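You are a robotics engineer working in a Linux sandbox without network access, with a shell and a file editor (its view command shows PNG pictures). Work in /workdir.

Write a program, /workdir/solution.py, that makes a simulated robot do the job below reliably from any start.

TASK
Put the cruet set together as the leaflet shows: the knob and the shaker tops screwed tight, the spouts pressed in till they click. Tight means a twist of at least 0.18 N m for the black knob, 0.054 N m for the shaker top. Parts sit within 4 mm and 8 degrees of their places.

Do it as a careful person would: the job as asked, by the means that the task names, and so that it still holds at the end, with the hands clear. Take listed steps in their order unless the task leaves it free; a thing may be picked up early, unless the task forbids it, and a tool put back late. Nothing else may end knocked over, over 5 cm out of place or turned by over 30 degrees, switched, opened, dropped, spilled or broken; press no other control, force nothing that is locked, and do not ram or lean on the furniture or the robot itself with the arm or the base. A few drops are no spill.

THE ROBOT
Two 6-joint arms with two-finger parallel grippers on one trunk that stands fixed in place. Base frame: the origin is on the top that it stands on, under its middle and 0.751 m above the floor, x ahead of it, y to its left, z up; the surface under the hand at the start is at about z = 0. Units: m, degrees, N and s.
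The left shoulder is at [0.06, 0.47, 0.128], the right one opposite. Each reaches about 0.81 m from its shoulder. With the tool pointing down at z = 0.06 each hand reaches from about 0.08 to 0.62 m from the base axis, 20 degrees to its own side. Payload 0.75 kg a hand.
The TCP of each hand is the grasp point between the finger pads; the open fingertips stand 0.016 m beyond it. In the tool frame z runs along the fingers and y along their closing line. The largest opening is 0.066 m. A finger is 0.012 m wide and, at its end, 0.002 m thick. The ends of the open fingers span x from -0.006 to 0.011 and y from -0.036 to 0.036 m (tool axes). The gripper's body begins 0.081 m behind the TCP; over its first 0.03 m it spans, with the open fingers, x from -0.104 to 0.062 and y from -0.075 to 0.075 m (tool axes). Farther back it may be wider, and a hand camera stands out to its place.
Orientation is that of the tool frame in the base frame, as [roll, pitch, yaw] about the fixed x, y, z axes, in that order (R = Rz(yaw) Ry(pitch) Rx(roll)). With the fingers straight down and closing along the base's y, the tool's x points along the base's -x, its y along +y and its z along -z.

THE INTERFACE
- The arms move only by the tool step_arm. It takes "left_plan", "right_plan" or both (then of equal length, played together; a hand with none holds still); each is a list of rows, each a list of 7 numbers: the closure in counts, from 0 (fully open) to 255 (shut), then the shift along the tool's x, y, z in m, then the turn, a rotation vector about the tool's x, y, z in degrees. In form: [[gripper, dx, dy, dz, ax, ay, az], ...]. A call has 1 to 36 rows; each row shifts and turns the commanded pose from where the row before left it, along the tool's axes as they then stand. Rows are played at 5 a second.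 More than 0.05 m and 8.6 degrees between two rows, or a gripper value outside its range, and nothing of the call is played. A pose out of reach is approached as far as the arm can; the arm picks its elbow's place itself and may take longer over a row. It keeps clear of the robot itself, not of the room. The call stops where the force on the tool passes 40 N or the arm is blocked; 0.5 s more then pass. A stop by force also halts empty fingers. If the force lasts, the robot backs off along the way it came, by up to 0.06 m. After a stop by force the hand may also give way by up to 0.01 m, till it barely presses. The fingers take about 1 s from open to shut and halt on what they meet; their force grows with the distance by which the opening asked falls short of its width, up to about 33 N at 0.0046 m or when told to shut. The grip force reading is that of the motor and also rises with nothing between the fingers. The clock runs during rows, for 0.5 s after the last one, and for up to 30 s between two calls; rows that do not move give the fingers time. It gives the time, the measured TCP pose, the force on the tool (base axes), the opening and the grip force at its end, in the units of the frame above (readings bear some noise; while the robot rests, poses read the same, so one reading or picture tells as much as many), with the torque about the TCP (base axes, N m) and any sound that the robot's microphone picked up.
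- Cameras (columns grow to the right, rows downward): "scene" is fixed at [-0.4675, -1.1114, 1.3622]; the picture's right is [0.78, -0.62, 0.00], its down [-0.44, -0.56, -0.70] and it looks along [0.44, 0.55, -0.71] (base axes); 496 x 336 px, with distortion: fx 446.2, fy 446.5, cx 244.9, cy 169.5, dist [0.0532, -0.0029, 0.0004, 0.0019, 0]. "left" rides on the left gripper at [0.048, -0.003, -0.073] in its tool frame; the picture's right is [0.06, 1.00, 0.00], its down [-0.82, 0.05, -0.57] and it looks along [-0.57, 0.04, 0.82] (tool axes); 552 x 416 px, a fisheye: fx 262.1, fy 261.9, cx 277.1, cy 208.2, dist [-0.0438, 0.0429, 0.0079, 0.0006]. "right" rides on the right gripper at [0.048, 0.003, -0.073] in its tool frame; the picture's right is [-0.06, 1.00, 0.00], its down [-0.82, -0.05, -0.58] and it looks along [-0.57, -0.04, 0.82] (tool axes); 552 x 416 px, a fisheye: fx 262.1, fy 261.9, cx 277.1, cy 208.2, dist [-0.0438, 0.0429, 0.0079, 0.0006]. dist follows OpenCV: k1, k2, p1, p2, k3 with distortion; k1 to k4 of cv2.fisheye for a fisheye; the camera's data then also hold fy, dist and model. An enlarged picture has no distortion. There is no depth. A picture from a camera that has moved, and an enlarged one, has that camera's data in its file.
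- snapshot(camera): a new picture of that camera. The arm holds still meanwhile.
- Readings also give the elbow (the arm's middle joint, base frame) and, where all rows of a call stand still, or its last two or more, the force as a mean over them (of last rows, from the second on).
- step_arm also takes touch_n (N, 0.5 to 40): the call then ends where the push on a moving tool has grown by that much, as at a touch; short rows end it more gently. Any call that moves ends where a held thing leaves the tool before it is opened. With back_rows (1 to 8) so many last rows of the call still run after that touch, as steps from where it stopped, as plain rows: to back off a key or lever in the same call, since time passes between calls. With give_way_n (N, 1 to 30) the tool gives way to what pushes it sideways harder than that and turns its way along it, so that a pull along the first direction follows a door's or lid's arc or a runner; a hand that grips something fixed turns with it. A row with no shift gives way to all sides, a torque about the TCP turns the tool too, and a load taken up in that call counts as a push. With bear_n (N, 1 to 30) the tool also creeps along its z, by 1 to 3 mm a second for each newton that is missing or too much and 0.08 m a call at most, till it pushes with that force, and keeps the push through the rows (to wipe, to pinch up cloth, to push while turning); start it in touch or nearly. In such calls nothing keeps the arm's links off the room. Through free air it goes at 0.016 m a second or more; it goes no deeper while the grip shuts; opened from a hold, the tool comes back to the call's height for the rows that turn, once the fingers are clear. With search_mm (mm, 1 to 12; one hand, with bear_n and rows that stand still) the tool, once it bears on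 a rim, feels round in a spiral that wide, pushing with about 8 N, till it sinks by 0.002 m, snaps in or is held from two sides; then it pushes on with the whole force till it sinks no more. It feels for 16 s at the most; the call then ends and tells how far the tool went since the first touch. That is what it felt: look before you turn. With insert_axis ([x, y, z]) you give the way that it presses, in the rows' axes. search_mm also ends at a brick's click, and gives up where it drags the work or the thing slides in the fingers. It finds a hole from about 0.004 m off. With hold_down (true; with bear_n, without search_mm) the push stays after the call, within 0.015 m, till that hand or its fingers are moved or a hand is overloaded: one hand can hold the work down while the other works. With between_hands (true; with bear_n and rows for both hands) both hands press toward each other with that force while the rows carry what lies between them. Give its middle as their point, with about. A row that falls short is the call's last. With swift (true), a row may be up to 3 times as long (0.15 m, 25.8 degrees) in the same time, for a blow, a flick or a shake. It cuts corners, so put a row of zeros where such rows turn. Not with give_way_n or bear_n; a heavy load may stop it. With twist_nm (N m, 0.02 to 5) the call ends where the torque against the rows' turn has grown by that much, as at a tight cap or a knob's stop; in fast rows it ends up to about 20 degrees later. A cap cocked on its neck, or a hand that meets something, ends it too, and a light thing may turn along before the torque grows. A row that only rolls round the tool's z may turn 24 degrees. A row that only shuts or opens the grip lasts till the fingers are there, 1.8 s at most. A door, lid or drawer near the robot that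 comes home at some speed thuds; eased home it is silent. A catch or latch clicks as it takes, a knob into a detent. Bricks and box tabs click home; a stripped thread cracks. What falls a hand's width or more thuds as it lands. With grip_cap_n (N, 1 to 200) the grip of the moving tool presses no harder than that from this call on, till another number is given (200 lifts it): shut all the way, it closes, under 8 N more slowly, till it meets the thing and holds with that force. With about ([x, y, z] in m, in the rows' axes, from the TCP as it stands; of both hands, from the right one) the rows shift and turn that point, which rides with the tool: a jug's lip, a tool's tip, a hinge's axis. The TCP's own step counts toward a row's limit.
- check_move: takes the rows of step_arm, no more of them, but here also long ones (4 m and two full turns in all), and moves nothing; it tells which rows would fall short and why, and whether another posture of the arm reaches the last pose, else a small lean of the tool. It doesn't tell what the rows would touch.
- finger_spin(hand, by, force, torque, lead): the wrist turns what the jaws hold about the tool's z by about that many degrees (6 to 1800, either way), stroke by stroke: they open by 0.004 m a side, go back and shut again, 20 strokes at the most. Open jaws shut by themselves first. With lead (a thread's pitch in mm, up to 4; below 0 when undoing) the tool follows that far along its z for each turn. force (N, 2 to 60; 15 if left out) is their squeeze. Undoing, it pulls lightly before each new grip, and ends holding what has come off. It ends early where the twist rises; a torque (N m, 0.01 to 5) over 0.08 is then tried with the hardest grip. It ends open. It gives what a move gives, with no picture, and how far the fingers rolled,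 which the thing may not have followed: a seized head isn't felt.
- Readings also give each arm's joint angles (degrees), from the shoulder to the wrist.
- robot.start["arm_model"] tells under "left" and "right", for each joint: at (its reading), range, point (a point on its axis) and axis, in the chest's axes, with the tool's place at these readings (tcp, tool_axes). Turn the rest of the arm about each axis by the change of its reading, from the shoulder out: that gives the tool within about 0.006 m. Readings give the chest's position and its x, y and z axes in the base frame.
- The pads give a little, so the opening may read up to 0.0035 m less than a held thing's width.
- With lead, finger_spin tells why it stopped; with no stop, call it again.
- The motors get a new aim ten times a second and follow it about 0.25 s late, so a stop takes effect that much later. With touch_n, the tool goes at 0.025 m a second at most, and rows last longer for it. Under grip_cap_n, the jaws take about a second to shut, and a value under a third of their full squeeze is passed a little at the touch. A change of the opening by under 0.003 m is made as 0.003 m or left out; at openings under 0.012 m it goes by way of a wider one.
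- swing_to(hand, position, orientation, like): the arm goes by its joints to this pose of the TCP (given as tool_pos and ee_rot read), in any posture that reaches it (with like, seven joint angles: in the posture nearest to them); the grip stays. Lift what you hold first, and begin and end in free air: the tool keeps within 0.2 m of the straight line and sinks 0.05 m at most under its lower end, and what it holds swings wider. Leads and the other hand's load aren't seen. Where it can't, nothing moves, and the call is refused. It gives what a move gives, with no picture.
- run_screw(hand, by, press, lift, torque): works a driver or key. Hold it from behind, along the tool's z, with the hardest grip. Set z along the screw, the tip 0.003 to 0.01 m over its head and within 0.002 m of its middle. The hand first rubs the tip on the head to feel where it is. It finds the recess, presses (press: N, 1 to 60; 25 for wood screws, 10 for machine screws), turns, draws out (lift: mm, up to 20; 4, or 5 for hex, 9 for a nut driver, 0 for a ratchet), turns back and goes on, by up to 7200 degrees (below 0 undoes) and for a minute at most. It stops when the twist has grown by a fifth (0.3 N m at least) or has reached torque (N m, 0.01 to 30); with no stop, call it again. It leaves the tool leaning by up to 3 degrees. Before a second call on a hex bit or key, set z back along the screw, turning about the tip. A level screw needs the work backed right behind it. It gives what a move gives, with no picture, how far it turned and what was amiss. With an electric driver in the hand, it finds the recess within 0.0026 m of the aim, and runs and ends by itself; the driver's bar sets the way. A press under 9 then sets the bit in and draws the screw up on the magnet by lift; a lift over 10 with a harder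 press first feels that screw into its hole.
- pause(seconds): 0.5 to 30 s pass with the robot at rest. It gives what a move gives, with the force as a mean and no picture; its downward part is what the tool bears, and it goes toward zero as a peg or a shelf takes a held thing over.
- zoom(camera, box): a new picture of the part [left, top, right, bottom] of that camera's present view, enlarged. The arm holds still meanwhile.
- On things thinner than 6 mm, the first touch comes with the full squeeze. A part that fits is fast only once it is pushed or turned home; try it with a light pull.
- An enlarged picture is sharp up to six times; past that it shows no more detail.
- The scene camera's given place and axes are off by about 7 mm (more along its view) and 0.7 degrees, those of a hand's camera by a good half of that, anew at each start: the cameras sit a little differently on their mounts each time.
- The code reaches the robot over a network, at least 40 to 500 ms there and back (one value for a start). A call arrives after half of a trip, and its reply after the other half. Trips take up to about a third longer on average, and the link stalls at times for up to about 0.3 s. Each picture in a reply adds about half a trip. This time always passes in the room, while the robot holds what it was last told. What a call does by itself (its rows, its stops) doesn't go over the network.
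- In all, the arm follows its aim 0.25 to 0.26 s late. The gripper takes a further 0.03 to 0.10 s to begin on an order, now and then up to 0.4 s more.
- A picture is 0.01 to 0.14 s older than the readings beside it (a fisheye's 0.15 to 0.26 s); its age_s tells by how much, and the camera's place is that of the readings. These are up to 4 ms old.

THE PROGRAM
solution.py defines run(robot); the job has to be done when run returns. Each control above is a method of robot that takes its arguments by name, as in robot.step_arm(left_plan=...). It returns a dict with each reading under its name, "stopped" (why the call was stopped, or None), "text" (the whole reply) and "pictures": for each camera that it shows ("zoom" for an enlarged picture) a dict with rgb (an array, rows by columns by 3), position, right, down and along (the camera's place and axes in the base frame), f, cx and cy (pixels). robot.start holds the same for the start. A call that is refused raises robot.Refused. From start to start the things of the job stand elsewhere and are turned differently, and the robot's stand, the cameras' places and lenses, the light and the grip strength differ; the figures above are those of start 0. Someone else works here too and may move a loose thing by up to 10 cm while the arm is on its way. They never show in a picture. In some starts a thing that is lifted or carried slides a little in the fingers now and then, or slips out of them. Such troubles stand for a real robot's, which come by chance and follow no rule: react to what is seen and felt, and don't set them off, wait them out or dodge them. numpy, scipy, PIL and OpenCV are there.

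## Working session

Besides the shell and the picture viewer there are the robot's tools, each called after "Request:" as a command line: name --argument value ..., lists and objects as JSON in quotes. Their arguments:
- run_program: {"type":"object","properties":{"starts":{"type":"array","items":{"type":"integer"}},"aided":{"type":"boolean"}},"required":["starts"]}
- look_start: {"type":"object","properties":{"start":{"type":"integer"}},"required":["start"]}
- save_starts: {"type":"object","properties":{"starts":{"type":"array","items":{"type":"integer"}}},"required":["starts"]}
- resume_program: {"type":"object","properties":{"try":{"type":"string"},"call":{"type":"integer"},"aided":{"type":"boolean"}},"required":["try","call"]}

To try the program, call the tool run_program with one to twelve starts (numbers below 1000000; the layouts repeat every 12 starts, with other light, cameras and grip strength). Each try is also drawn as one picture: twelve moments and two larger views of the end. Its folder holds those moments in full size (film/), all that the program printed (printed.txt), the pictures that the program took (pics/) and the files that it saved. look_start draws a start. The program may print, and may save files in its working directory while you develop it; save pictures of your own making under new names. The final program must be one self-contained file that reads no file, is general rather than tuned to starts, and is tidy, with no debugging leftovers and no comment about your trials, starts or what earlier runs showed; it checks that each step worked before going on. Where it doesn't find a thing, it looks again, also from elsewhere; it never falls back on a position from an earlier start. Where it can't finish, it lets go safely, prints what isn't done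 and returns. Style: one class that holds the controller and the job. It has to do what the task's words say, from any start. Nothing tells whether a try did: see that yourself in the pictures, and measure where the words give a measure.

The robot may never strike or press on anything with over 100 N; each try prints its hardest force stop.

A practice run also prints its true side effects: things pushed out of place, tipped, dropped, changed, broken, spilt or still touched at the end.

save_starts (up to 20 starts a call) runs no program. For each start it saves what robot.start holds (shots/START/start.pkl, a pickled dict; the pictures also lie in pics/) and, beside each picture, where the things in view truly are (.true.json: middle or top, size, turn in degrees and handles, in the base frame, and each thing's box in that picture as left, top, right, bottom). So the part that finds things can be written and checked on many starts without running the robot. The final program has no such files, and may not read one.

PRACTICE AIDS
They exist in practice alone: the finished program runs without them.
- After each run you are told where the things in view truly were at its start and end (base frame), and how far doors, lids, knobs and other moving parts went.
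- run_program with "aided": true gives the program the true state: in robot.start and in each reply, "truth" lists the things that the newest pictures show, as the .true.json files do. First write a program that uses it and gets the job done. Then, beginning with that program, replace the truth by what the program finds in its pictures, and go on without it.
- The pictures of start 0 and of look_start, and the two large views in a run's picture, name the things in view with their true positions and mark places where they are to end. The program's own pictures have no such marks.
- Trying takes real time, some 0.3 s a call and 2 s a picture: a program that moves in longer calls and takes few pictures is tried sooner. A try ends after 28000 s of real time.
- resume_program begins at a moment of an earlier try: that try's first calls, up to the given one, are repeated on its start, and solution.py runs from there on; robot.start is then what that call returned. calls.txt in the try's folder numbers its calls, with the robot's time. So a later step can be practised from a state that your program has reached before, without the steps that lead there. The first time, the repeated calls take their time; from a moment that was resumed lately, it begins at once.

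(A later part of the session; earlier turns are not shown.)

```bash
cd /workdir; cat src/a_x_shapes.py
```

```text
def ring(radius, height, spacing, at=(0, 0)):
    """Points, tangents and outward directions round a level circle (mm)."""
    count = max(int(2 * np.pi * radius / spacing), 10)
    outward = heading(np.arange(count) * 2 * np.pi / count)
    return np.r_[at, height] + radius * outward, np.cross(UP, outward), outward


def edge_rows(points, tangents, face, other_face, crease, concave=False):
    """Edge samples: point, tangent, both faces' normals, weight as a crease, and concavity."""
    columns = [np.broadcast_to(part, points.shape) for part in (points * MM, tangents, face, other_face)]
    return np.hstack(columns + [np.tile([crease, concave], (len(points), 1))])


def box_edges(low, high, spacing, inward=False, standing=True):
    """The top and bottom edges of a box (mm), or those of a recess."""
    corners = np.array([low[:2], (high[0], low[1]), high[:2], (low[0], high[1])], float)
    rows = []
    for start, end in zip(corners, np.roll(corners, -1, 0)):
        count = max(int(norm(end - start) / spacing), 1)
        line = start + (np.arange(count)[:, None] + 0.5) / count * (end - start)
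        tangent = unit(np.r_[end - start, 0])
        side = np.cross(tangent, UP) * (-1 if inward else 1)
        rows.append(edge_rows(np.c_[line, np.full(count, high[2])], tangent, side, UP, 0.7))
        rows.append(edge_rows(np.c_[line, np.full(count, low[2])], tangent, side, UP if standing else -UP, 0.7, standing))
    return np.vstack(rows)


def hole_edges(radius, bottom, top, spacing, at):
    """Both rims of a hole in a plate that is seen from above."""
    points, tangents, outward = ring(radius, top, spacing, at)
    return np.vstack([edge_rows(points, tangents, -outward, UP, 0.7),
                      edge_rows(points - (top - bottom) * UP, tangents, -outward, UP, 0.7, True)])


def turned_surface(profile, spacing, colours=()):
    """Edge, limb and skin samples of a profile (radius, height) turned about z."""
    profile = np.array(profile, float)
    sides = np.diff(profile, axis=0)
    normals = unit(sides[:, ::-1] * [1, -1])
    edges, limbs, skin = [], [np.zeros((0, 4))], []
    for (radius, height), before, after in zip(profile[1:], normals, normals[1:]):
        points, tangents, outward = ring(radius, height, spacing)
        faces = [normal[0] * outward + normal[1] * UP for normal in (before, after)]
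        concave = before[0] * after[1] < before[1] * after[0]
        edges.append(edge_rows(points, tangents, *faces, 0.7 * (before @ after < 0.6), concave))
    for start, side, normal in zip(profile, sides, normals):
        count = int(norm(side) / spacing + 0.5)
        if normal[0] > 0.05 and count:
            along = start + (np.arange(count)[:, None] + 0.5) / count * side
            limbs.append(np.c_[along * MM, np.tile(normal, (count, 1))])
        count = int(norm(side) / (2 * spacing)) + 1
        for radius, height in start + (np.arange(count)[:, None] + 0.5) / count * side:
            for tint, (_, low, high) in enumerate(colours):
                if normal[0] > -0.5 and low <= height <= high:
                    points, _, outward = ring(radius, height, 2 * spacing)
                    area = 2 * np.pi * radius * norm(side) / count / len(points) * MM ** 2
                    skin.append(np.c_[points * MM, normal[0] * outward + normal[1] * UP,
                                      np.tile([area, tint], (len(points), 1))])
    return np.vstack(edges), np.vstack(limbs), np.vstack(skin or [np.zeros((0, 8))])


def finish_shape(shape):
    """Add what follows from a shape's solids: its middle, reach and a filling of balls."""
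    shape.solids = np.array(shape.solids)
    extent = shape.solids[:, 12:15] + shape.solids[:, 15:].max(1)[:, None] * [1, 1, 0]
    low, high = (shape.solids[:, :3] - extent).min(0), (shape.solids[:, :3] + extent).max(0)
    shape.middle, shape.height = (low + high) / 2, high[2]
    shape.reach = norm(shape.edges[:, :3] - shape.middle).max()
    balls = []
    for solid in shape.solids:
        centre, half, radius = solid[:3], solid[12:15], solid[15:].max()
        if radius:
            size = min(radius * 0.5, half[2])
            for height in np.linspace(size - half[2], half[2] - size, int(half[2] / max(size, 0.006) * 1.2) + 1):
                girth = np.interp(height, [-half[2], half[2]], solid[15:])
                around = heading(np.arange(8) * np.pi / 4) * (girth - size) if radius > 0.005 else np.zeros((1, 3))
                balls += [np.r_[centre + point + height * UP, size if radius > 0.005 else radius] for point in around]
        else:
            size = half.min()
            grid = [np.linspace(size - h, h - size, int((h - size) / 0.011) + 1) for h in half]
            balls += [np.r_[centre + point, size] for point in itertools.product(*grid)]
    shape.balls = np.array(balls)
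    shape.hull = shape.edges[:, :3] if shape.turned else np.array(list(itertools.product(*zip(low, high))))
    return shape


def turned_shape(name, colours, profile, solids, spacing, mass, **traits):
    """A turned part; colours is one tint, or a list of bands (tint, from height, to height)."""
    colours = [(colours, 0, 200)] if isinstance(colours, str) else colours
    edges, limbs, skin = turned_surface(profile, spacing, colours)
    return finish_shape(Record(name=name, tints=[band[0] for band in colours], edges=edges, limbs=limbs, skin=skin, turned=True,
                               profile=np.array(profile) * MM, solids=[cone(*row) for row in solids],
                               spacing=spacing * MM, mass=mass, **traits))


def flat_shape(name, tint, edges, solids, spacing, mass, skin, post=None):
    """A part with straight edges, and perhaps a turned post on its z axis."""
    limbs = np.zeros((0, 4))
    if post:
        rings, limbs, _ = turned_surface(post, 2.5)
        edges = edges + [rings]
    skin = np.array([(x * MM, y * MM, z * MM, 0, 0, 1, (3 * spacing * MM) ** 2, 0) for x, y, z in skin])
    return finish_shape(Record(name=name, tints=(tint,), edges=np.vstack(edges), limbs=limbs, skin=skin,
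                               turned=False, solids=solids, spacing=spacing * MM, mass=mass))


def bottle_shape(name, tint):
    return turned_shape(name, [(tint, 0, 35), (tint, 58, 108)], [(0, 0), (20, 0), (22, 2), (22, 73), (21.3, 76.5), (12.2, 93.2), (12.2, 107),
                                        (11.2, 108), (8.4, 108), (8.4, 100)],
                        [(0, 75, 22), (75, 93, 22, 12.2), (93, 108, 12.2)], 3.5, 0.1)


def caster_shape(name, tint):
    return turned_shape(name, [(tint, 0, 36), (tint, 54, 68)], [(0, 0), (16, 0), (18, 2), (18, 56), (17.3, 57.6), (15.5, 58.3), (13.4, 58.3),
                                        (13.4, 68), (0, 68)], [(0, 58, 18), (58, 68, 13.4)], 3.0, 0.06)


def tube_shape(name, tint, radius, height, spacing):
    return turned_shape(name, tint, [(4.6, 3), (4.6, 0), (radius, 0), (radius, height), (4.6, height), (4.6, height - 3)],
                        [(0, height, radius)], spacing, 0.02)


# The stand and the rack have their origin under the rod, x toward the back and y to the left.
TRAY_FLOOR = 0.014
RACK_PLATE = 0.032
RACK_HOLES = {"oil": (22, 70, 22.8), "vinegar": (22, -70, 22.8), "salt": (-50, 78, 18.8), "pepper": (-50, 26, 18.8),
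              "sugar": (-50, -26, 18.8), "pot": (-50, -78, 18.8)}
SHAPES = {shape.name: shape for shape in (
    flat_shape("stand", "wood",
               [box_edges((-87, -120, 0), (63, 120, 20), 6), box_edges((-80, -113, 14), (56, 113, 20), 6, True)],
               [box((-87, -120, 0), (63, 120, 14)), box((-87, -120, 14), (-80, 120, 20)), box((56, -120, 14), (63, 120, 20)),
                box((-87, -120, 14), (63, -113, 20)), box((-87, 113, 14), (63, 120, 20)), cone(14, 182, 4)], 6, 0.35,
               itertools.product(range(-66, 50, 18), range(-99, 100, 18), [14]),
               post=[(4, 14), (4, 167), (3.8, 168), (3.8, 180.5), (2.7, 182), (0, 182)]),
    flat_shape("rack", "steel",
               [box_edges((-79, -112, 28), (55, 112, 32), 5, standing=False)]
               + [hole_edges(radius, 28, 32, 4, (x, y)) for x, y, radius in RACK_HOLES.values()],
               [box((-79, -112, 28), (55, 112, 32)), cone(32, 52, 12)]
               + [cone(0, 28, 4, at=(x, y)) for x in (-73, 49) for y in (-106, 106)], 5, 0.2,
               itertools.product((-74, -20, -8), range(-100, 101, 20), [32]),
               post=[(20, 32), (12, 32), (12, 52), (4.7, 52), (4.7, 48)]),
    flat_shape("plain board", "board", [box_edges((-134, -134, 0), (134, 134, 10), 9)],
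               [box((-134, -134, 0), (134, 134, 10))], 9, 0, itertools.product(range(-121, 122, 27), range(-121, 122, 27), [10])),
    flat_shape("holder board", "board",
               [box_edges((-135, -114, 0), (135, 114, 10), 9), box_edges((-114, -100, 10), (-76, 100, 28), 9)],
               [box((-135, -114, 0), (135, 114, 10)), box((-114, -100, 10), (-104, 100, 28)), box((-86, -100, 10), (-76, 100, 28)),
                box((-114, -100, 10), (-76, -9, 28)), box((-114, 9, 10), (-76, 61, 28)), box((-114, 79, 10), (-76, 100, 28)),
                box((-102, -77, 28), (-99, -63, 54)), box((-91, -77, 28), (-88, -63, 54)),
                box((-99, -77, 28), (-91, -74, 54)), box((-99, -66, 28), (-91, -63, 54))],
               9, 0, itertools.product(range(-121, 122, 27), range(-100, 101, 25), [10])),
    tube_shape("stem", "wood", 11, 95, 3.0),
    tube_shape("collar", "white", 16, 10, 2.2),
    turned_shape("knob", "black", [(4, 4), (4, 0), (12, 0), (12, 10.3), (17, 14.3), (17, 29), (15.5, 32.5), (12, 34), (0, 34)],
                 [(0, 12, 12), (12, 30, 17), (30, 34, 17, 13)], 2.5, 0.03),
    bottle_shape("oil", "green"),
    bottle_shape("vinegar", "red"),
    turned_shape("spout", [("cork", 0, 11.9), ("metal", 12, 48)],
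                 [(0, 0), (6.6, 0), (8.1, 3), (8.1, 12), (12.5, 12), (12.5, 22.5), (12, 23), (4.5, 23), (2.7, 48), (0, 48)],
                 [(0, 12, 8.1), (12, 23, 12.5), (23, 48, 4.5, 2.7)], 2.0, 0.015),
    caster_shape("salt", "white"),
    caster_shape("pepper", "black"),
    caster_shape("sugar", "teal"),
    turned_shape("top", [("metal", 12, 19)], [(0, 12), (14, 12), (14, 0), (17, 0), (17, 12.6), (15.9, 14.8), (13.9, 15.7), (8.5, 17.8), (0, 18.4)],
                 [(0, 14, 17), (14, 18, 16, 8)], 2.2, 0.015),
    turned_shape("pot", "yellow", [(0, 0), (17, 0), (18, 1), (18, 46), (14.5, 46), (14.5, 36)], [(0, 46, 18)], 2.8, 0.04),
    turned_shape("liner", "blue", [(0, 0), (13, 0), (14, 1), (14, 54), (11, 54), (11, 44)], [(0, 54, 14)], 2.8, 0.02),
    turned_shape("lid", "yellow", [(4.2, 4), (4.2, 0), (9.1, 0), (10.1, 1.8), (10.1, 7), (16, 7), (16, 14.2), (15.4, 15.4),
                                      (14.1, 16), (4.2, 16), (4.2, 12)], [(0, 7, 10.1), (7, 16, 16)], 2.2, 0.01),
    turned_shape("dipper", [("scarlet", 26, 44)], [(0, 0), (2, 0), (3.5, 3), (3.5, 26), (7.5, 26), (7.5, 40.8), (6.5, 43), (4.3, 44), (0, 44)],
                 [(0, 26, 3.5), (26, 44, 7.5)], 1.8, 0.005),
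)}


def outline(shape, eyes):
    """Edge samples of a shape as seen from eyes in its own frame: points, tangents, weights."""
    edges, eyes = shape.edges, eyes[:, None]
    sight = eyes - edges[:, :3]
    front, other = dot(sight, edges[:, 6:9]) > 0, dot(sight, edges[:, 9:12]) > 0
    weights = np.where(front & other, edges[:, 12], (front != other) * (1 - edges[:, 13]))
    points = [np.broadcast_to(edges[:, :3], sight.shape)]
    tangents, weights = [np.broadcast_to(edges[:, 3:6], sight.shape)], [weights]
    radius, height, outward, upward = shape.limbs.T
    cos = (radius - upward / outward * (eyes[..., 2] - height)) / (norm(eyes[..., :2]) + 1e-9)
    for sign in (-1, 1):
        radial = heading(np.arctan2(eyes[..., 1], eyes[..., 0]) + sign * np.arccos(np.clip(cos, -1, 1)))
        points.append(radial * radius[:, None] + height[:, None] * UP)
        tangents.append(outward[:, None] * UP - upward[:, None] * radial)
        weights.append((abs(cos) < 1) * np.sqrt(1 - dot(unit(eyes - points[-1]), tangents[-1]) ** 2))
    points, tangents, weights = (np.concatenate(part, 1) for part in (points, tangents, weights))
    shown = np.nonzero(weights)
    weights[shown] *= ~hidden_by(shape.solids[shape.solids[:, 15] > 0], eyes[shown[0], 0], points[shown])
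    return points, tangents, weights


def ball_grid(radius, step):
    marks = np.arange(-int(radius / step), int(radius / step) + 1) * step
    points = np.stack(np.meshgrid(marks, marks, marks, indexing="ij"), -1).reshape(-1, 3)
    return points[norm(points) <= radius]


def attitudes(tilts, step):
    """Frames whose z has one of the given tilts from upright, all round in even steps (degrees)."""
    axes = []
    for tilt in np.array(tilts) * DEG:
        count = max(int(360 * np.sin(tilt) / step + 0.5), 1)
        axes += list(heading(np.arange(count) * 2 * np.pi / count) * np.sin(tilt) + np.cos(tilt) * UP)
    return frame_along(np.array(axes))


TINT_BAND = 6 * MM
# Log brightness, log red/green and log blue/green against the scene's light parts: means, then spreads.
TINTS = {name: np.float32(row).reshape(2, 3) for name, row in {
    "white": (0.25, -0.07, 0.08, 0.22, 0.06, 0.08), "black": (-1.1, 0.04, 0.0, 0.3, 0.07, 0.1),
    "steel": (-0.07, 0.02, 0.02, 0.25, 0.06, 0.07), "metal": (-0.3, 0.02, 0.01, 0.42, 0.08, 0.1),
    "cork": (-0.35, 0.14, -0.28, 0.3, 0.06, 0.1), "wood": (-0.69, 0.29, -0.26, 0.18, 0.06, 0.1),
    "green": (-0.5, -0.14, -0.65, 0.35, 0.08, 0.22), "red": (-0.9, 0.7, 0.0, 0.35, 0.2, 0.12),
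    "scarlet": (-0.6, 0.92, -0.2, 0.3, 0.2, 0.12), "teal": (-0.3, -0.53, 0.02, 0.35, 0.18, 0.1),
    "yellow": (-0.25, 0.12, -0.88, 0.4, 0.08, 0.22), "blue": (-0.67, -0.2, 0.69, 0.35, 0.16, 0.22),
    "board": (-0.12, 0.07, -0.17, 0.28, 0.05, 0.09), "table": (-1.28, 0.33, -0.18, 0.27, 0.13, 0.13)}.items()}
BOARDS = ("plain board", "holder board")
LARGE_THINGS = ("stand", "rack")
SMALL_THINGS = ("stem", "collar", "knob", "oil", "vinegar", "spout 1", "spout 2", "salt", "pepper", "sugar",
                "top 1", "top 2", "top 3", "pot", "liner", "lid", "dipper")
LEAFLET_LEAN, LEAFLET_WIDTH = 30 * DEG, 420


def shape_of(name):
    return SHAPES[name.rstrip(" 123")]


LOOSE_ATTITUDES = attitudes((0, 20, 68, 90, 112, 160, 180), 16)
GRID_STEP = 0.005
FOOTPRINT = np.stack(np.meshgrid(range(-16, 17), range(-16, 17), [0], indexing="ij"), -1)[:, :, 0] * GRID_STEP
GRID_LEVELS = np.array([0.012, 0.021, 0.032, 0.042, 0.056])
SURE, DOUBTFUL = 0.45, 0.12
TOLD_BY_OUTLINE = {"stand": 0.58, "rack": 0.62, "set": 0.58, "stem": 0.72}
SOCKET_FLOOR = 0.028


def middle_of(thing):
    return thing.position + thing.frame @ thing.shape.middle


def belief(shifts, turns, axes=np.eye(3)):
    """Information matrix of a pose that is known to so many mm and degrees along the given axes."""
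    both = np.kron(np.eye(2), axes)
    return both @ np.diag(np.r_[np.ones(3) * shifts * MM, np.ones(3) * turns * DEG] ** -2) @ both.T


def scatter(size):
    """Covariance of a place that is known to so many mm."""
    return np.eye(3) * (size * MM) ** 2


def slack_of(view):
    """How far a picture's camera may be from where it is believed to be."""
    return np.sqrt(np.linalg.eigvalsh(view.slack)[-1])


LOOSE = belief(15, 25)
LEVEL = belief((30, 30, 2), (0.12, 0.12, 17))

# Where the pads may take each shape: from height, to height, radius (mm). A spout can be pressed in only by its nozzle.
NOZZLE_FOOT = 0.024
BOTTLE_BANDS, CASTER_BANDS = [(35, 73, 22), (94, 107, 12.2)], [(25, 56, 18)]
GRIP_BANDS = {"stand": [(150, 180, 4)], "rack": [(33, 52, 12)], "stem": [(35, 95, 11)], "collar": [(0, 10, 16)],
              "knob": [(14, 29, 17)], "oil": BOTTLE_BANDS, "vinegar": BOTTLE_BANDS, "spout": [(25, 44, 3.9), (12, 23, 12.5), (2, 12, 8.1)],
              "salt": CASTER_BANDS, "pepper": CASTER_BANDS, "sugar": CASTER_BANDS, "top": [(0, 13, 17)],
              "pot": [(15, 46, 18)], "liner": [(20, 54, 14)], "lid": [(7, 15, 16)], "dipper": [(26, 42, 7.5)]}

# The leaflet's steps: the part, what carries it, its place on that and how deep it goes in (mm).
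STEPS = {name: Record(name=name, carrier=carrier, place=np.array(place) * MM, depth=depth * MM) for name, carrier, place, depth in (
    ("rack", "stand", (0, 0, 14), 140), ("stem", "stand", (0, 0, 66), 116), ("collar", "stand", (0, 0, 161), 21),
    ("knob", "stand", (0, 0, 171), 11), ("oil", "rack", (22, 70, 0), 32), ("vinegar", "rack", (22, -70, 0), 32),
    ("spout 1", "oil", (0, 0, 96), 12), ("spout 2", "vinegar", (0, 0, 96), 12), ("salt", "rack", (-50, 78, 0), 32),
    ("pepper", "rack", (-50, 26, 0), 32), ("sugar", "rack", (-50, -26, 0), 32), ("top 1", "salt", (0, 0, 58), 10),
    ("top 2", "pepper", (0, 0, 58), 10), ("top 3", "sugar", (0, 0, 58), 10), ("pot", "rack", (-50, -78, 0), 32),
    ("liner", "pot", (0, 0, 4), 42), ("lid", "liner", (0, 0, 47), 7), ("dipper", "lid", (0, 0, -10), 26))}
HOVER = 0.007
PICK_PLAY, RELEASE_PLAY = 0.006, 0.004
# Room for taking a thing, from ample to tight: the fingers' play round it, and what they keep from other things.
AMPLE, NARROW, TIGHT = (PICK_PLAY, 1.5 * MM), (0.004, 0.3 * MM), (0.0025, -MM)


def grasp_options(shape):
    """Ways to hold a shape across its axis: the tool's lean, its pose for yaw 0, the width, and the length of pad in touch."""
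    options = []
    for low, high, radius in GRIP_BANDS[shape.name]:
        line = np.arange(low + 0.5, high)
        heights = np.arange(high + 2, low, -max(2.5, (high - low) / 5))
        for lean, height, depth in itertools.product(range(-165, 181, 15), heights, (11, 5)):
            frame = tool_frame(0.0, lean * DEG)
            position = (height * UP - frame @ [PAD_CENTRE / MM * (lean % 180 != 0), 0, depth]) * MM
            x, _, z = ((line[:, None] * UP - position / MM) @ frame).T
            touch = ((z < 16) & (z > -4) & (abs(x - 3.5) < 5 + 0.25 * (16 - z))).sum()
            balls = hand_balls((2 * radius + 2) * MM)
            gap = distance_to(shape.solids, position + balls[:, :3] @ frame.T, 0.05) - balls[:, 3]
            inside = (shape.hull - position) @ frame
            if touch >= 6 and gap.min() > -0.5 * MM and gap[2 * len(FINGER_BALLS):].min() > 0.006:
                options.append(Record(lean=lean, position=position, frame=frame, width=2 * radius * MM, touch=touch * MM,
                                      play=PICK_PLAY, height=height * MM, retreat=min(FINGERTIP - inside[:, 2].min(), 0.045) + 0.008))
    return options


def spun(grasp, yaw):
    """A grasp turned round the thing's axis."""
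    spin = turn_about(2, yaw)
    return Record(**{**vars(grasp), "position": spin @ grasp.position, "frame": spin @ grasp.frame})


def swept_balls(grasp, play):
    """Balls, in the thing's frame, of a hand that shuts on it or opens and backs away."""
    balls = np.vstack([hand_balls(grasp.width)] + [hand_balls(grasp.width + 2 * play) - [0, 0, back, 0] for back in (0, 0.015, 0.04)])
    balls[:, :3] = grasp.position + balls[:, :3] @ grasp.frame.T
    return balls


# A thread: how high the part sits before it takes, how far it surely turns freely and how far in all, the push and the
# twist (with a margin for the wrist's friction) for tightening, over how many readings that is averaged, and the tool's leans.
THREADS = {"knob": Record(start=0.007, free_turn=1500 * DEG, full_turn=2200 * DEG, push=12, twist=0.29, readings=1,
                          leans=(-30, -15, 0, 15, 30)),
           "top": Record(start=0.0065, free_turn=640 * DEG, full_turn=800 * DEG, push=18, twist=0.1, readings=4,
                         leans=(-30, -15, 15, 30))}
CLOCKWISE = -np.arange(72) * 5 * DEG
# Radius of each circle with which a caught part is rubbed in, and how much deeper the hand aims meanwhile.
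RUBS = np.array([(1.0, 4.5), (1.6, 4.5), (2.2, 4.5), (2.8, 4.5), (3.4, 5.5), (1.8, 8), (4.0, 5.5), (2.6, 8)]) * MM
LIGHT_PUSH = 3
STANDOFF = 0.03
GRIP_FORCE, HARD_GRIP = 22, 200
# Where the stand is put for the work: both hands reach all of it there.
WORK_PLACE = np.array([0.265, 0.005, 0.0])
ATTEMPTS = 6
# Heights over its seat up to which a part counts as home, a spout as snapped in though no click was heard,
# and a part that has to be screwed or pressed home as started.
SEATED, SNAPPED = 0.003, 0.0013
STARTED = {"knob": 0.0095, "top": 0.0095, "spout": 0.0095, "liner": 0.038, "lid": 0.0045, "dipper": 0.02}
```

```bash
cd /workdir; cat src/f_handle.py
```

```text
    # ------------------------------------------------------------------ looking closely

    def nearest_first(self, point):
        return sorted(self.arms, key=lambda arm: norm(point - arm.shoulder))

    def close_view(self, centre, radius, solids, worth):
        """An enlarged picture of a place from the direction of most worth, in a list that is empty if there is none."""
        points = centre + 0.5 * min(radius, 0.03) * np.vstack([heading(np.arange(5) * 0.4 * np.pi), UP])
        for arm in self.nearest_first(centre):
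            if not arm.held and self.go_and_see(arm, points, worth, solids, 0.12 + radius):
                return [self.zoom(arm, centre, radius)]
        return []

    @staticmethod
    def from_a_new_side(views, centre, rise):
        """The worth of lines of sight: best at the given rise and square to those of the pictures so far."""
        sides = [unit((view.centre - centre)[:2]) for view in views]
        return lambda sights: -6 * (sights[:, 2] - rise) ** 2 - 2 * sum(dot(unit(sights[:, :2]), side) ** 2 for side in sides)

    def set_on_ground(self, thing):
        """Make a thing's pose agree with its resting on what lies under it."""
        if thing.frame[2, 2] > np.cos(4 * DEG):
            self.shift_thing(thing, np.zeros(3), turn_onto(thing.frame[:, 2], UP), middle_of(thing))
        if thing.shape.turned:
            gap = distance_to(self.scenery([thing.name]), thing.position + thing.shape.hull @ thing.frame.T, 0.02).min()
            thing.position = thing.position - UP * gap * (abs(gap) < 0.004)

    @staticmethod
    def shift_thing(thing, shift, rotation, pivot):
        thing.position, thing.frame = pivot + shift + rotation @ (thing.position - pivot), rotation @ thing.frame

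    def turn_over(self, thing):
        self.shift_thing(thing, np.zeros(3), turn(np.pi * thing.frame[:, 0]), middle_of(thing))

    def inspect(self, thing):
        """Look at a thing from two sides or more and note exactly how it lies; tells whether it is there."""
        shape, centre, solids, views = thing.shape, middle_of(thing), self.scenery([thing.name]), []
        frames = LOOSE_ATTITUDES if shape.turned else turn_about(2, np.arange(-12, 13, 2) * DEG) @ thing.frame
        radius, reversible = shape.reach + 0.012, shape.name in ("stem", "collar")
        for _ in range(2):
            views += self.close_view(centre, radius, solids, self.from_a_new_side(views, centre, 0.6))
        fit = self.fit_near(shape, centre, views, solids, frames, 0.011)
        if fit is None or fit.merit < 0.2 and fit.support < 0.5:
            return False
        if not self.convinces(fit) or shape.turned and not reversible and (fit.lead < 12 or fit.support < 0.62):
            end = unit(fit.frame[:, 2] * np.sign(fit.frame[2, 2] + 0.5) + 0.7 * UP)
            views += self.close_view(middle_of(fit), radius, solids, lambda sights: 4 * sights @ end)
            fit = self.fit_near(shape, middle_of(fit), views, solids, frames, 0.008)
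        if fit is None or not self.convinces(fit):
            return False
        thing.position, thing.frame = fit.position, fit.frame
        if reversible and thing.frame[2, 2] < 0:
            self.turn_over(thing)
        if shape.turned:
            thing.frame = frame_along(thing.frame[:, 2])
        self.set_on_ground(thing)
        return True

    def locate(self, name):
        """A loose thing with its present pose; it is searched for if it is not where it was."""
        thing, arms = self.things.get(name), self.arms
        if thing and not any(self.inspect(thing) for _ in range(1 if thing.shape.turned else 2)):
            arms = self.nearest_first(self.things.pop(name).position)
        self.search_for([name], arms)
        if name not in self.things:
            raise Setback("the %s is nowhere to be seen" % name)
        return self.things[name]

    def locate_set(self):
        """Measure again where the stand is; all that is on it counts as one thing meanwhile."""
        parts = {name: self.things.pop(name) for name in ["stand"] + self.fitted}
        base = parts.get("rack", parts["stand"])
        origin, attitude = base.position, base.frame
        solids = np.vstack([self.solids_of(part) for part in parts.values()])
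        solids = placed_solids(solids, -origin @ attitude, attitude.T)
        SHAPES["set"] = finish_shape(Record(**{**vars(base.shape), "name": "set", "solids": solids}))
        self.things["set"] = Record(name="set", shape=SHAPES["set"], position=origin, frame=attitude)
        try:
            found = self.locate("set")
        finally:
            self.things.pop("set", None)
            self.things.update(parts)
        shift, twist = (found.position - origin) * [1, 1, 0], turn_vector(found.frame @ attitude.T) * UP
        trust = 0.4 if norm(shift) < 0.004 and norm(twist) < 1.2 * DEG else 1
        for part in parts.values():
            self.shift_thing(part, trust * shift, turn(trust * twist), origin)

    # ------------------------------------------------------------------ picking up and setting down

    def steer(self, arm, position, frame, tolerance, step=0.008, point=np.zeros(3)):
        """Move straight to a pose in free air, and correct until a point of the tool is where it should be."""
        for _ in range(4):
            self.move_straight(arm, position, frame, step)
            origin, attitude = self.pose(arm)
            if norm((origin + attitude @ point - position - frame @ point) * [1, 1, 0.6]) < tolerance:
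                return

    @staticmethod
    def grasp_pose(thing, grasp, back=0.0):
        frame = thing.frame @ grasp.frame
        return thing.position + thing.frame @ grasp.position - back * frame[:, 2], frame

    def look_again(self, arm, thing, prior, span):
        """Correct a thing's pose by one enlarged picture from the hand that is at it."""
        view = self.zoom(arm, middle_of(thing), thing.shape.reach + 0.01)
        view.slack = scatter(0.35)
        seen = self.refine(thing, [view], self.scenery([thing.name]), 1.5 * MM, prior, span)
        if seen.support < 0.45:
            raise Setback("the %s is not where it was" % thing.name)
        thing.position, thing.frame = seen.position, seen.frame
        if holder := self.holder_of(thing):
            self.hold(holder, thing)

    def reach_for(self, thing, grasp, back, prior):
        """Bring the open fingers round a thing, from some way back."""
        arm = grasp.arm
        self.travel(arm, inverse(arm, *self.grasp_pose(thing, grasp, back))[0])
        self.set_opening(arm, grasp.width + 2 * grasp.play)
        self.look_again(arm, thing, prior, 0.007)
        self.steer(arm, *self.grasp_pose(thing, grasp, 0.7 * grasp.retreat), 1.5 * MM)
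        self.steer(arm, *self.grasp_pose(thing, grasp), 1.6 * MM)

    def grip(self, thing, grasp, force):
        """Shut the fingers; that centres the thing between them."""
        arm = grasp.arm
        arm.grasp = grasp
        self.set_opening(arm, 0, grip_cap_n=force)
        if not -4.5 * MM < arm.opening - grasp.width < 2.5 * MM or arm.opening < 2 * MM:
            raise Setback("the %s was not gripped properly" % thing.name)
        position, frame = self.pose(arm)
        contact, across = thing.position + grasp.height * thing.frame[:, 2], frame[:, 1]
        axis = thing.frame[:, 2] - across * (thing.frame[:, 2] @ across)
        self.shift_thing(thing, across * ((position - contact) @ across), turn_onto(thing.frame[:, 2], axis), contact)
        self.hold(arm, thing)

    def pick(self, thing, grasp):
        """Take a thing and lift it clear."""
        arm = grasp.arm
        self.reach_for(thing, grasp, grasp.retreat, belief((2.5, 2.5, 1), 0.7))
        self.grip(thing, grasp, GRIP_FORCE if thing.shape.turned else HARD_GRIP)
        self.lift_out(arm, 0.025)
        self.check_grip(arm)

    def lift_out(self, arm, least):
        """Raise the held thing straight up, by so much at least and right out of its seat if it is in there."""
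        thing = arm.held.thing
        if thing.name in STEPS and STEPS[thing.name].carrier in ("stand", *self.fitted):
            seat = self.seat_of(thing.name)
            if norm((thing.position - seat.position)[:2]) < 0.012:
                least = max(least, seat.depth + 2 * HOVER - self.height_over(arm, seat))
        if least > 0:
            self.move_straight(arm, self.pose(arm)[0] + least * UP, step=0.007, free=False)

    def hand_over(self, giver, seconds):
        """Pass the held thing to the other hand, which takes it with one of the given grasps; tells whether one fits."""
        thing = giver.held.thing
        plan = self.plan_handover(thing, self.present_grasp(giver), seconds)
        if plan is None:
            return False
        self.travel(giver, plan.posture, step=0.026)
        self.check_grip(giver)
        self.reach_for(thing, plan.grasp, plan.grasp.retreat + STANDOFF, belief(2.5, 0.7))
        self.grip(thing, plan.grasp, GRIP_FORCE)
        self.release(giver, STANDOFF)
        self.rest(giver)
        self.check_grip(giver.other)
        return True

    def room_round(self, thing, rooms=(AMPLE, NARROW, TIGHT)):
        """The first of the rooms with which a thing can be gripped, or None."""
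        return next((room for room in rooms if any(self.rank_grasps(arm, thing, room=room) for arm in self.arms)), None)

    def first_grasp(self, thing, goal=None, rise=0.0):
        """The best grasp that serves for taking a thing to a goal, else one from which the other hand can take it over."""
        def best(*purpose):
            grasps = [grasp for arm in self.arms for grasp in self.rank_grasps(arm, thing, *purpose, room=room)[:8]]
            return sorted(grasps, key=lambda grasp: -grasp.merit)

        room = self.room_round(thing)
        if not room:
            raise Setback("there is no way to grip the %s" % thing.name)
        choices = best(goal, rise)[:1]
        if goal and thing.shape.turned and not (choices and choices[0].merit > 0.6):
            firsts = best()
            seconds = {arm.name: self.rank_grasps(arm.other, thing, goal, rise, room=None)[:24] for arm in self.arms}
            for first in firsts:
                if self.plan_handover(thing, first, seconds[first.arm.name]):
                    return first
        return (choices or best())[0]

    def loose_things(self, apart_from):
        return [self.things[name] for name in self.to_do() if name in self.things and self.things[name] is not apart_from]

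    def in_the_way(self, thing):
        """The loose things that lean on a large one, or the fewest neighbours without which a thing could be gripped."""
        others = sorted(self.loose_things(thing), key=lambda other: -self.overlap(other, self.solids_of(thing)) + 0.1 * norm(
            middle_of(other) - middle_of(thing)))
        if not thing.shape.turned and (leaning := [other for other in others if self.overlap(other, self.solids_of(thing)) > -0.002]):
            return leaning
        for group in [()] + [(other,) for other in others[:4]] + list(itertools.combinations(others[:3], 2)):
            for other in group:
                del self.things[other.name]
            room = self.room_round(thing, (NARROW,))
            self.things.update({other.name: other for other in group})
            if room:
                return group
        return ()

    def set_aside(self, things):
        """Move those of the things that can be gripped to free places; tells whether there were any."""
        things = [thing for thing in things if thing.shape.turned and self.room_round(thing)]
        for thing in things:
            thing = self.locate(thing.name)
            self.pick(thing, self.first_grasp(thing))
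            self.park(self.holder_of(thing))
        return bool(things)

    def fetch(self, thing, goal, rise):
        """Get a thing into a hand that can lower it to a goal, passing it between the hands if need be; returns that arm."""
        if not self.holder_of(thing):
            self.pick(thing, self.first_grasp(thing, goal, rise))
        for _ in range(4):
            arm = self.holder_of(thing)
            if self.plan_release(arm, goal, rise) is not None:
                return arm
            if not (thing.shape.turned and (self.hand_over(arm, self.rank_grasps(arm.other, thing, goal, rise, room=None)[:24])
                                            or self.hand_over(arm, self.rank_grasps(arm.other, thing, room=None)[:60]))):
                break
        self.park(self.holder_of(thing))
        raise Setback("the %s cannot be put in place as it was held" % thing.name)

    @staticmethod
    def has_load(arm):
        return arm.held and arm.opening > max(arm.grasp.width - 5 * MM, 2 * MM)

    def spin_seen(self, thing, view, solids):
        """The attitude of a thing that may have turned about its own axis between the fingers."""
        angles = np.arange(-100, 101, 2) * DEG
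        frames = thing.frame @ turn_about(2, angles)
        votes = [self.edge_votes(Record(shape=thing.shape, position=thing.position, frame=frame), view, solids, 0.004)[0].max()
                 for frame in frames]
        return frames[np.argmax((np.array(votes) + 1) * (1 + 0.2 * np.exp(-abs(angles) / (15 * DEG))))]

    def slid_fits(self, thing, view, solids, tool):
        """Fits of a held thing at the poses to which it may have slid or swivelled between the pads."""
        frames, middle = turn(np.outer(np.arange(-36, 37, 3) * DEG, tool[:, 1])) @ thing.frame, middle_of(thing)
        for along in np.linspace(-1, 1, 7) * min(0.6 * thing.shape.reach, 0.027):
            for guess in self.search(thing.shape, middle + along * thing.frame[:, 2], [view], frames, 0.01, solids, (-1, 1), 2):
                guess.position -= tool[:, 1] * ((middle_of(guess) - middle) @ tool[:, 1])
                yield self.refine(guess, [view], solids, 2 * MM, belief((5, 0.6, 5), (0.6, 5, 0.6), tool), 0.003)

    def check_grip(self, arm):
        """See whether the held thing is still in the fingers, and how it sits there."""
        thing, tool = arm.held.thing, self.pose(arm)[1]
        view = self.zoom(arm, middle_of(thing), thing.shape.reach + 0.016)
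        if not self.has_load(arm):
            raise Setback("the %s has slipped out of the fingers" % thing.name)
        view.slack, solids = scatter(0.35), self.scenery([thing.name])
        if not thing.shape.turned:
            thing.frame = self.spin_seen(thing, view, solids)
        fit = self.refine(thing, [view], solids, 1.5 * MM, belief((1.5, 0.6, 1.5), (0.6, 1.5, 1.5), tool), 0.004)
        if fit.support < (0.7 if thing.shape.turned else 0.55):
            slid = max(self.slid_fits(thing, view, solids, tool), key=lambda slid: slid.tally[0] @ [1, -0.45, 0])
            fit = slid if slid.support > max(fit.support + 0.03 + 4 / slid.tally[0, 1], 0.55) else fit
        if fit.support < 0.3 and thing.shape.turned:
            raise Setback("the %s does not sit well in the fingers" % thing.name)
        thing.position, thing.frame = fit.position, fit.frame
        self.hold(arm, thing)

    @staticmethod
    def tool_for(arm, position, frame):
        """The TCP pose that puts the held thing at a pose."""
        attitude = frame @ arm.held.frame.T
        return position - attitude @ arm.held.position, attitude

    def release(self, arm, standoff=0.0):
        """Let go, and back the fingers away from the thing."""
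        arm.held = None
        self.set_opening(arm, arm.grasp.width + 2 * RELEASE_PLAY)
        position, frame = self.pose(arm)
        self.move_straight(arm, position - (arm.grasp.retreat + standoff) * frame[:, 2], frame, 0.008)

    def carry(self, arm, position, frame):
        """Bring the held thing to a pose, the last part of the way from above; it may shift in the fingers meanwhile."""
        for _ in range(3):
            tool, attitude = self.tool_for(arm, position, frame)
            above, slack = inverse(arm, tool + np.array([[0.018], [0.009], [0]]) * UP, np.array([attitude] * 3))
            if slack.max() < -3 * DEG:
                raise Setback("the %s is out of reach of its place as it is held" % arm.held.thing.name)
            goal = above[np.argmax(slack > min(0, slack.max() - DEG))]
            self.travel(arm, goal, 0.02, 0.026 if arm.held.thing.shape.turned else 0.018)
            self.check_grip(arm)
            if norm(turn_vector(self.tool_for(arm, position, frame)[1] @ attitude.T)) < 6 * DEG:
                break
        self.move_straight(arm, *self.tool_for(arm, position, frame), 0.008)

    def set_down(self, arm, position, frame):
        thing = arm.held.thing
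        self.carry(arm, position + 0.012 * UP, frame)
        self.move_straight(arm, *self.tool_for(arm, position - MM * UP, frame), 0.003, free=False)
        self.release(arm)
        thing.position, thing.frame = np.r_[thing.position[:2], position[2]], turn_onto(thing.frame[:, 2], frame[:, 2]) @ thing.frame

    def park(self, arm):
        """Set the held thing down on a free patch of a board, upright if the grasp allows."""
        thing, shape = arm.held.thing, arm.held.thing.shape
        solids = self.scenery([thing.name])
        spots = np.vstack([self.things[name].position + self.random.uniform((-0.1, -0.085, 0.01), (0.1, 0.085, 0.01), (60, 3))
                           @ self.things[name].frame.T for name in BOARDS])
        room = distance_to(solids[solids[:, 2] > 0.008], spots + 0.01 * UP, 0.1) - 0.15 * norm(spots - arm.shoulder)
        for lying, spot in itertools.product((False, True)[:1 + shape.turned], spots[np.argsort(-room)[:12]]):
            frame = frame_along(heading(self.random.uniform(0, 2 * np.pi))) if lying else turn_about(2, self.random.uniform(0, 2 * np.pi))
            position = spot - frame @ shape.middle * [1, 1, 0] - UP * (shape.hull @ frame[2]).min()
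            frame = self.plan_release(arm, Record(position=position, frame=frame), 0.02)
            if frame is not None and self.overlap(Record(shape=shape, position=position + 0.006 * UP, frame=frame), solids) < -0.004:
                return self.set_down(arm, position, frame)
        self.put_down_here(arm)

    def put_down_here(self, arm):
        """Lower the held thing straight down until it or the hand is about to touch, and let go."""
        position, frame = self.pose(arm)
        path, slack = inverse(arm, position - np.arange(0, position[2], 0.003)[:, None] * UP, frame)
        clear = (self.clearance(arm, path, self.moving_balls(arm), self.obstacles(arm)) > 0) & (slack > -3 * DEG)
        self.follow(arm, path[:np.argmin(np.r_[clear, False]) + 1], free=False)
        self.release(arm)

    # ------------------------------------------------------------------ putting parts in place

    def register(self, views, thing):
        """Correct pictures from one camera pose so that a thing lies in them where it is believed to be."""
        views[0].slack = scatter(2.2)
        fit = self.refine(thing, views[:1], self.scenery([thing.name]), 1.2 * MM, belief(0.01, 0.01))
        if fit.support < 0.3 or fit.tally[0, 1] < 8:
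            return []
        for view in views:
            view.centre, view.slack = view.centre - fit.shifts[0][0], fit.shifts[0][1] + scatter(0.1)
        return views

    def sight_in(self, arm, seat):
        """Measure where the held part hangs against its seat, from two sides."""
        part, views = arm.held.thing, []
        mouth = seat.position + seat.depth * seat.frame[:, 2]
        if part.name == "rack":
            mouth = mouth + RACK_PLATE * UP
        points = np.vstack([mouth + 0.012 * heading(np.arange(6) * np.pi / 3) + height * UP for height in (-0.004, 0.022)])
        solids = self.scenery([part.name, seat.carrier.name])
        for camera in [arm] * part.shape.turned + [arm.other] * 3:
            worth = self.from_a_new_side(views, mouth, 0.3 * part.shape.turned)
            if camera is not arm and not self.go_and_see(camera, points, worth, solids, 0.2):
                break
            pictures = [self.zoom(camera, mouth + 0.005 * UP, 0.036)]
            if part.shape.reach > 0.03 and camera is not arm:
                pictures.append(self.zoom(camera, middle_of(part), part.shape.reach + 0.008))
            views += self.register(pictures, seat.carrier)
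            if views:
                fit = self.refine(part, views, self.scenery([part.name]), 1.2 * MM, belief(3, 1.2), 0.006)
                lever = np.hstack([np.eye(3), skew(middle_of(fit) - mouth)])[:2]
                if fit.support > 0.35 and np.linalg.eigvalsh(lever @ fit.spread @ lever.T).max() < (0.65 * MM) ** 2 and camera is not arm:
                    self.shift_thing(part, np.zeros(3), fit.frame @ part.frame.T, self.pose(arm)[0])
                    self.hold(arm, part)
                    seat.position = seat.position + part.position - fit.position
                    return
        raise Setback("the %s cannot be seen over its place" % part.name)

    def line_up(self, arm, name):
        """Bring the held part exactly over its seat; returns the seat, turned as the part is."""
        seat = self.seat_of(name)
        seat.frame = self.plan_release(arm, seat, seat.depth + HOVER)
        rise = seat.depth + (HOVER if arm.held.thing.shape.turned else 3 * HOVER)
        self.carry(arm, seat.position + rise * UP, seat.frame)
        self.sight_in(arm, seat)
        self.steer(arm, *self.tool_for(arm, seat.position + (seat.depth + 0.004) * UP, seat.frame), MM, point=arm.held.position)
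        return seat

    def height_over(self, arm, seat):
        return (arm.held.thing.position - seat.position) @ seat.frame[:, 2]

    def lower(self, arm, seat, height, step):
        """Lower the held part to a height over its seat; returns by how much it falls short."""
        self.move_straight(arm, *self.tool_for(arm, seat.position + height * seat.frame[:, 2], seat.frame), step, free=False)
        return self.height_over(arm, seat) - height

    def circle(self, arm, seat, height, radius):
        """Rub the held part once round a small circle while aiming at a height over its seat."""
        position, frame = self.tool_for(arm, seat.position + height * seat.frame[:, 2], seat.frame)
        around = np.vstack([heading(self.random.uniform(0, 2 * np.pi) + np.arange(10) * np.pi / 4), np.zeros(3)]) * radius
        self.follow(arm, inverse(arm, position + around, frame)[0], free=False)

    def square_up(self, arm, seat, height):
        """Turn the held part to match its seat again; it may have turned between the pads on its way down the rod."""
        part = arm.held.thing
        position, frame = part.position, part.frame
        self.check_grip(arm)
        part.position, part.frame = position, turn(turn_vector(part.frame @ frame.T) * UP) @ frame
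        self.hold(arm, part)
        self.lower(arm, seat, height, 0.004)

    def feed(self, arm, seat, goal, enough=0.0):
        """Lower the held part to a height over its seat in short steps, and rub it round where it catches above enough."""
        part = arm.held.thing
        while (height := self.height_over(arm, seat)) > goal + 2 * MM:
            stride = 0.009 if height > seat.depth - 0.02 else 0.014
            caught = self.lower(arm, seat, max(height - stride, goal - 2.5 * MM), 0.004) > 2.2 * MM
            height = self.height_over(arm, seat)
            for radius, deeper in RUBS:
                if caught and height > goal + 2 * MM:
                    self.circle(arm, seat, height - deeper, radius)
                    caught = self.height_over(arm, seat) > max(height - 2.2 * MM, goal + 2 * MM)
            if caught and self.height_over(arm, seat) > max(goal + 2 * MM, enough):
                raise Setback("the %s does not go into its place" % part.name)
            if caught:
                return
            if height < seat.depth - 2 * MM:
                offset = part.position - seat.position
                seat.position += 0.5 * (offset - seat.frame[:, 2] * (offset @ seat.frame[:, 2]))

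    def press_in(self, part, seat):
        """Push a part down ever harder till it is home, clicks or cannot be pushed harder; tells whether it clicked."""
        if (arm := self.holder_of(part)) and part.shape.name == "spout" and arm.grasp.height < NOZZLE_FOOT:
            self.release(arm)
            self.see_in_seat(part)
        if not self.holder_of(part):
            grasp = self.first_grasp(part)
            self.reach_for(part, grasp, grasp.retreat, belief(2, 1))
            self.grip(part, grasp, GRIP_FORCE)
        arm, push, clicked, spare = self.holder_of(part), 6, False, 3
        self.set_opening(arm, 0, grip_cap_n=HARD_GRIP)
        arm.held.engaged = True
        position, frame = self.pose(arm)
        while push < 40 and spare and not clicked and self.reply[arm.name + "_ft_force"][2] < 33:
            position[2] = self.pose(arm)[0][2]
            self.follow(arm, [inverse(arm, position, frame)[0]], free=False, push=push)
            clicked = "snap" in str(self.reply.get("heard"))
            if self.pose(arm)[0][2] > position[2] - 4 * MM:
                push += 3
            spare -= part.shape.name != "spout" and self.height_over(arm, seat) < 2 * MM
        self.follow(arm, [self.joints(arm)], free=False)
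        if self.height_over(arm, seat) > STARTED[part.shape.name]:
            raise Setback("the %s cannot be pressed in" % part.name)
        return clicked
```

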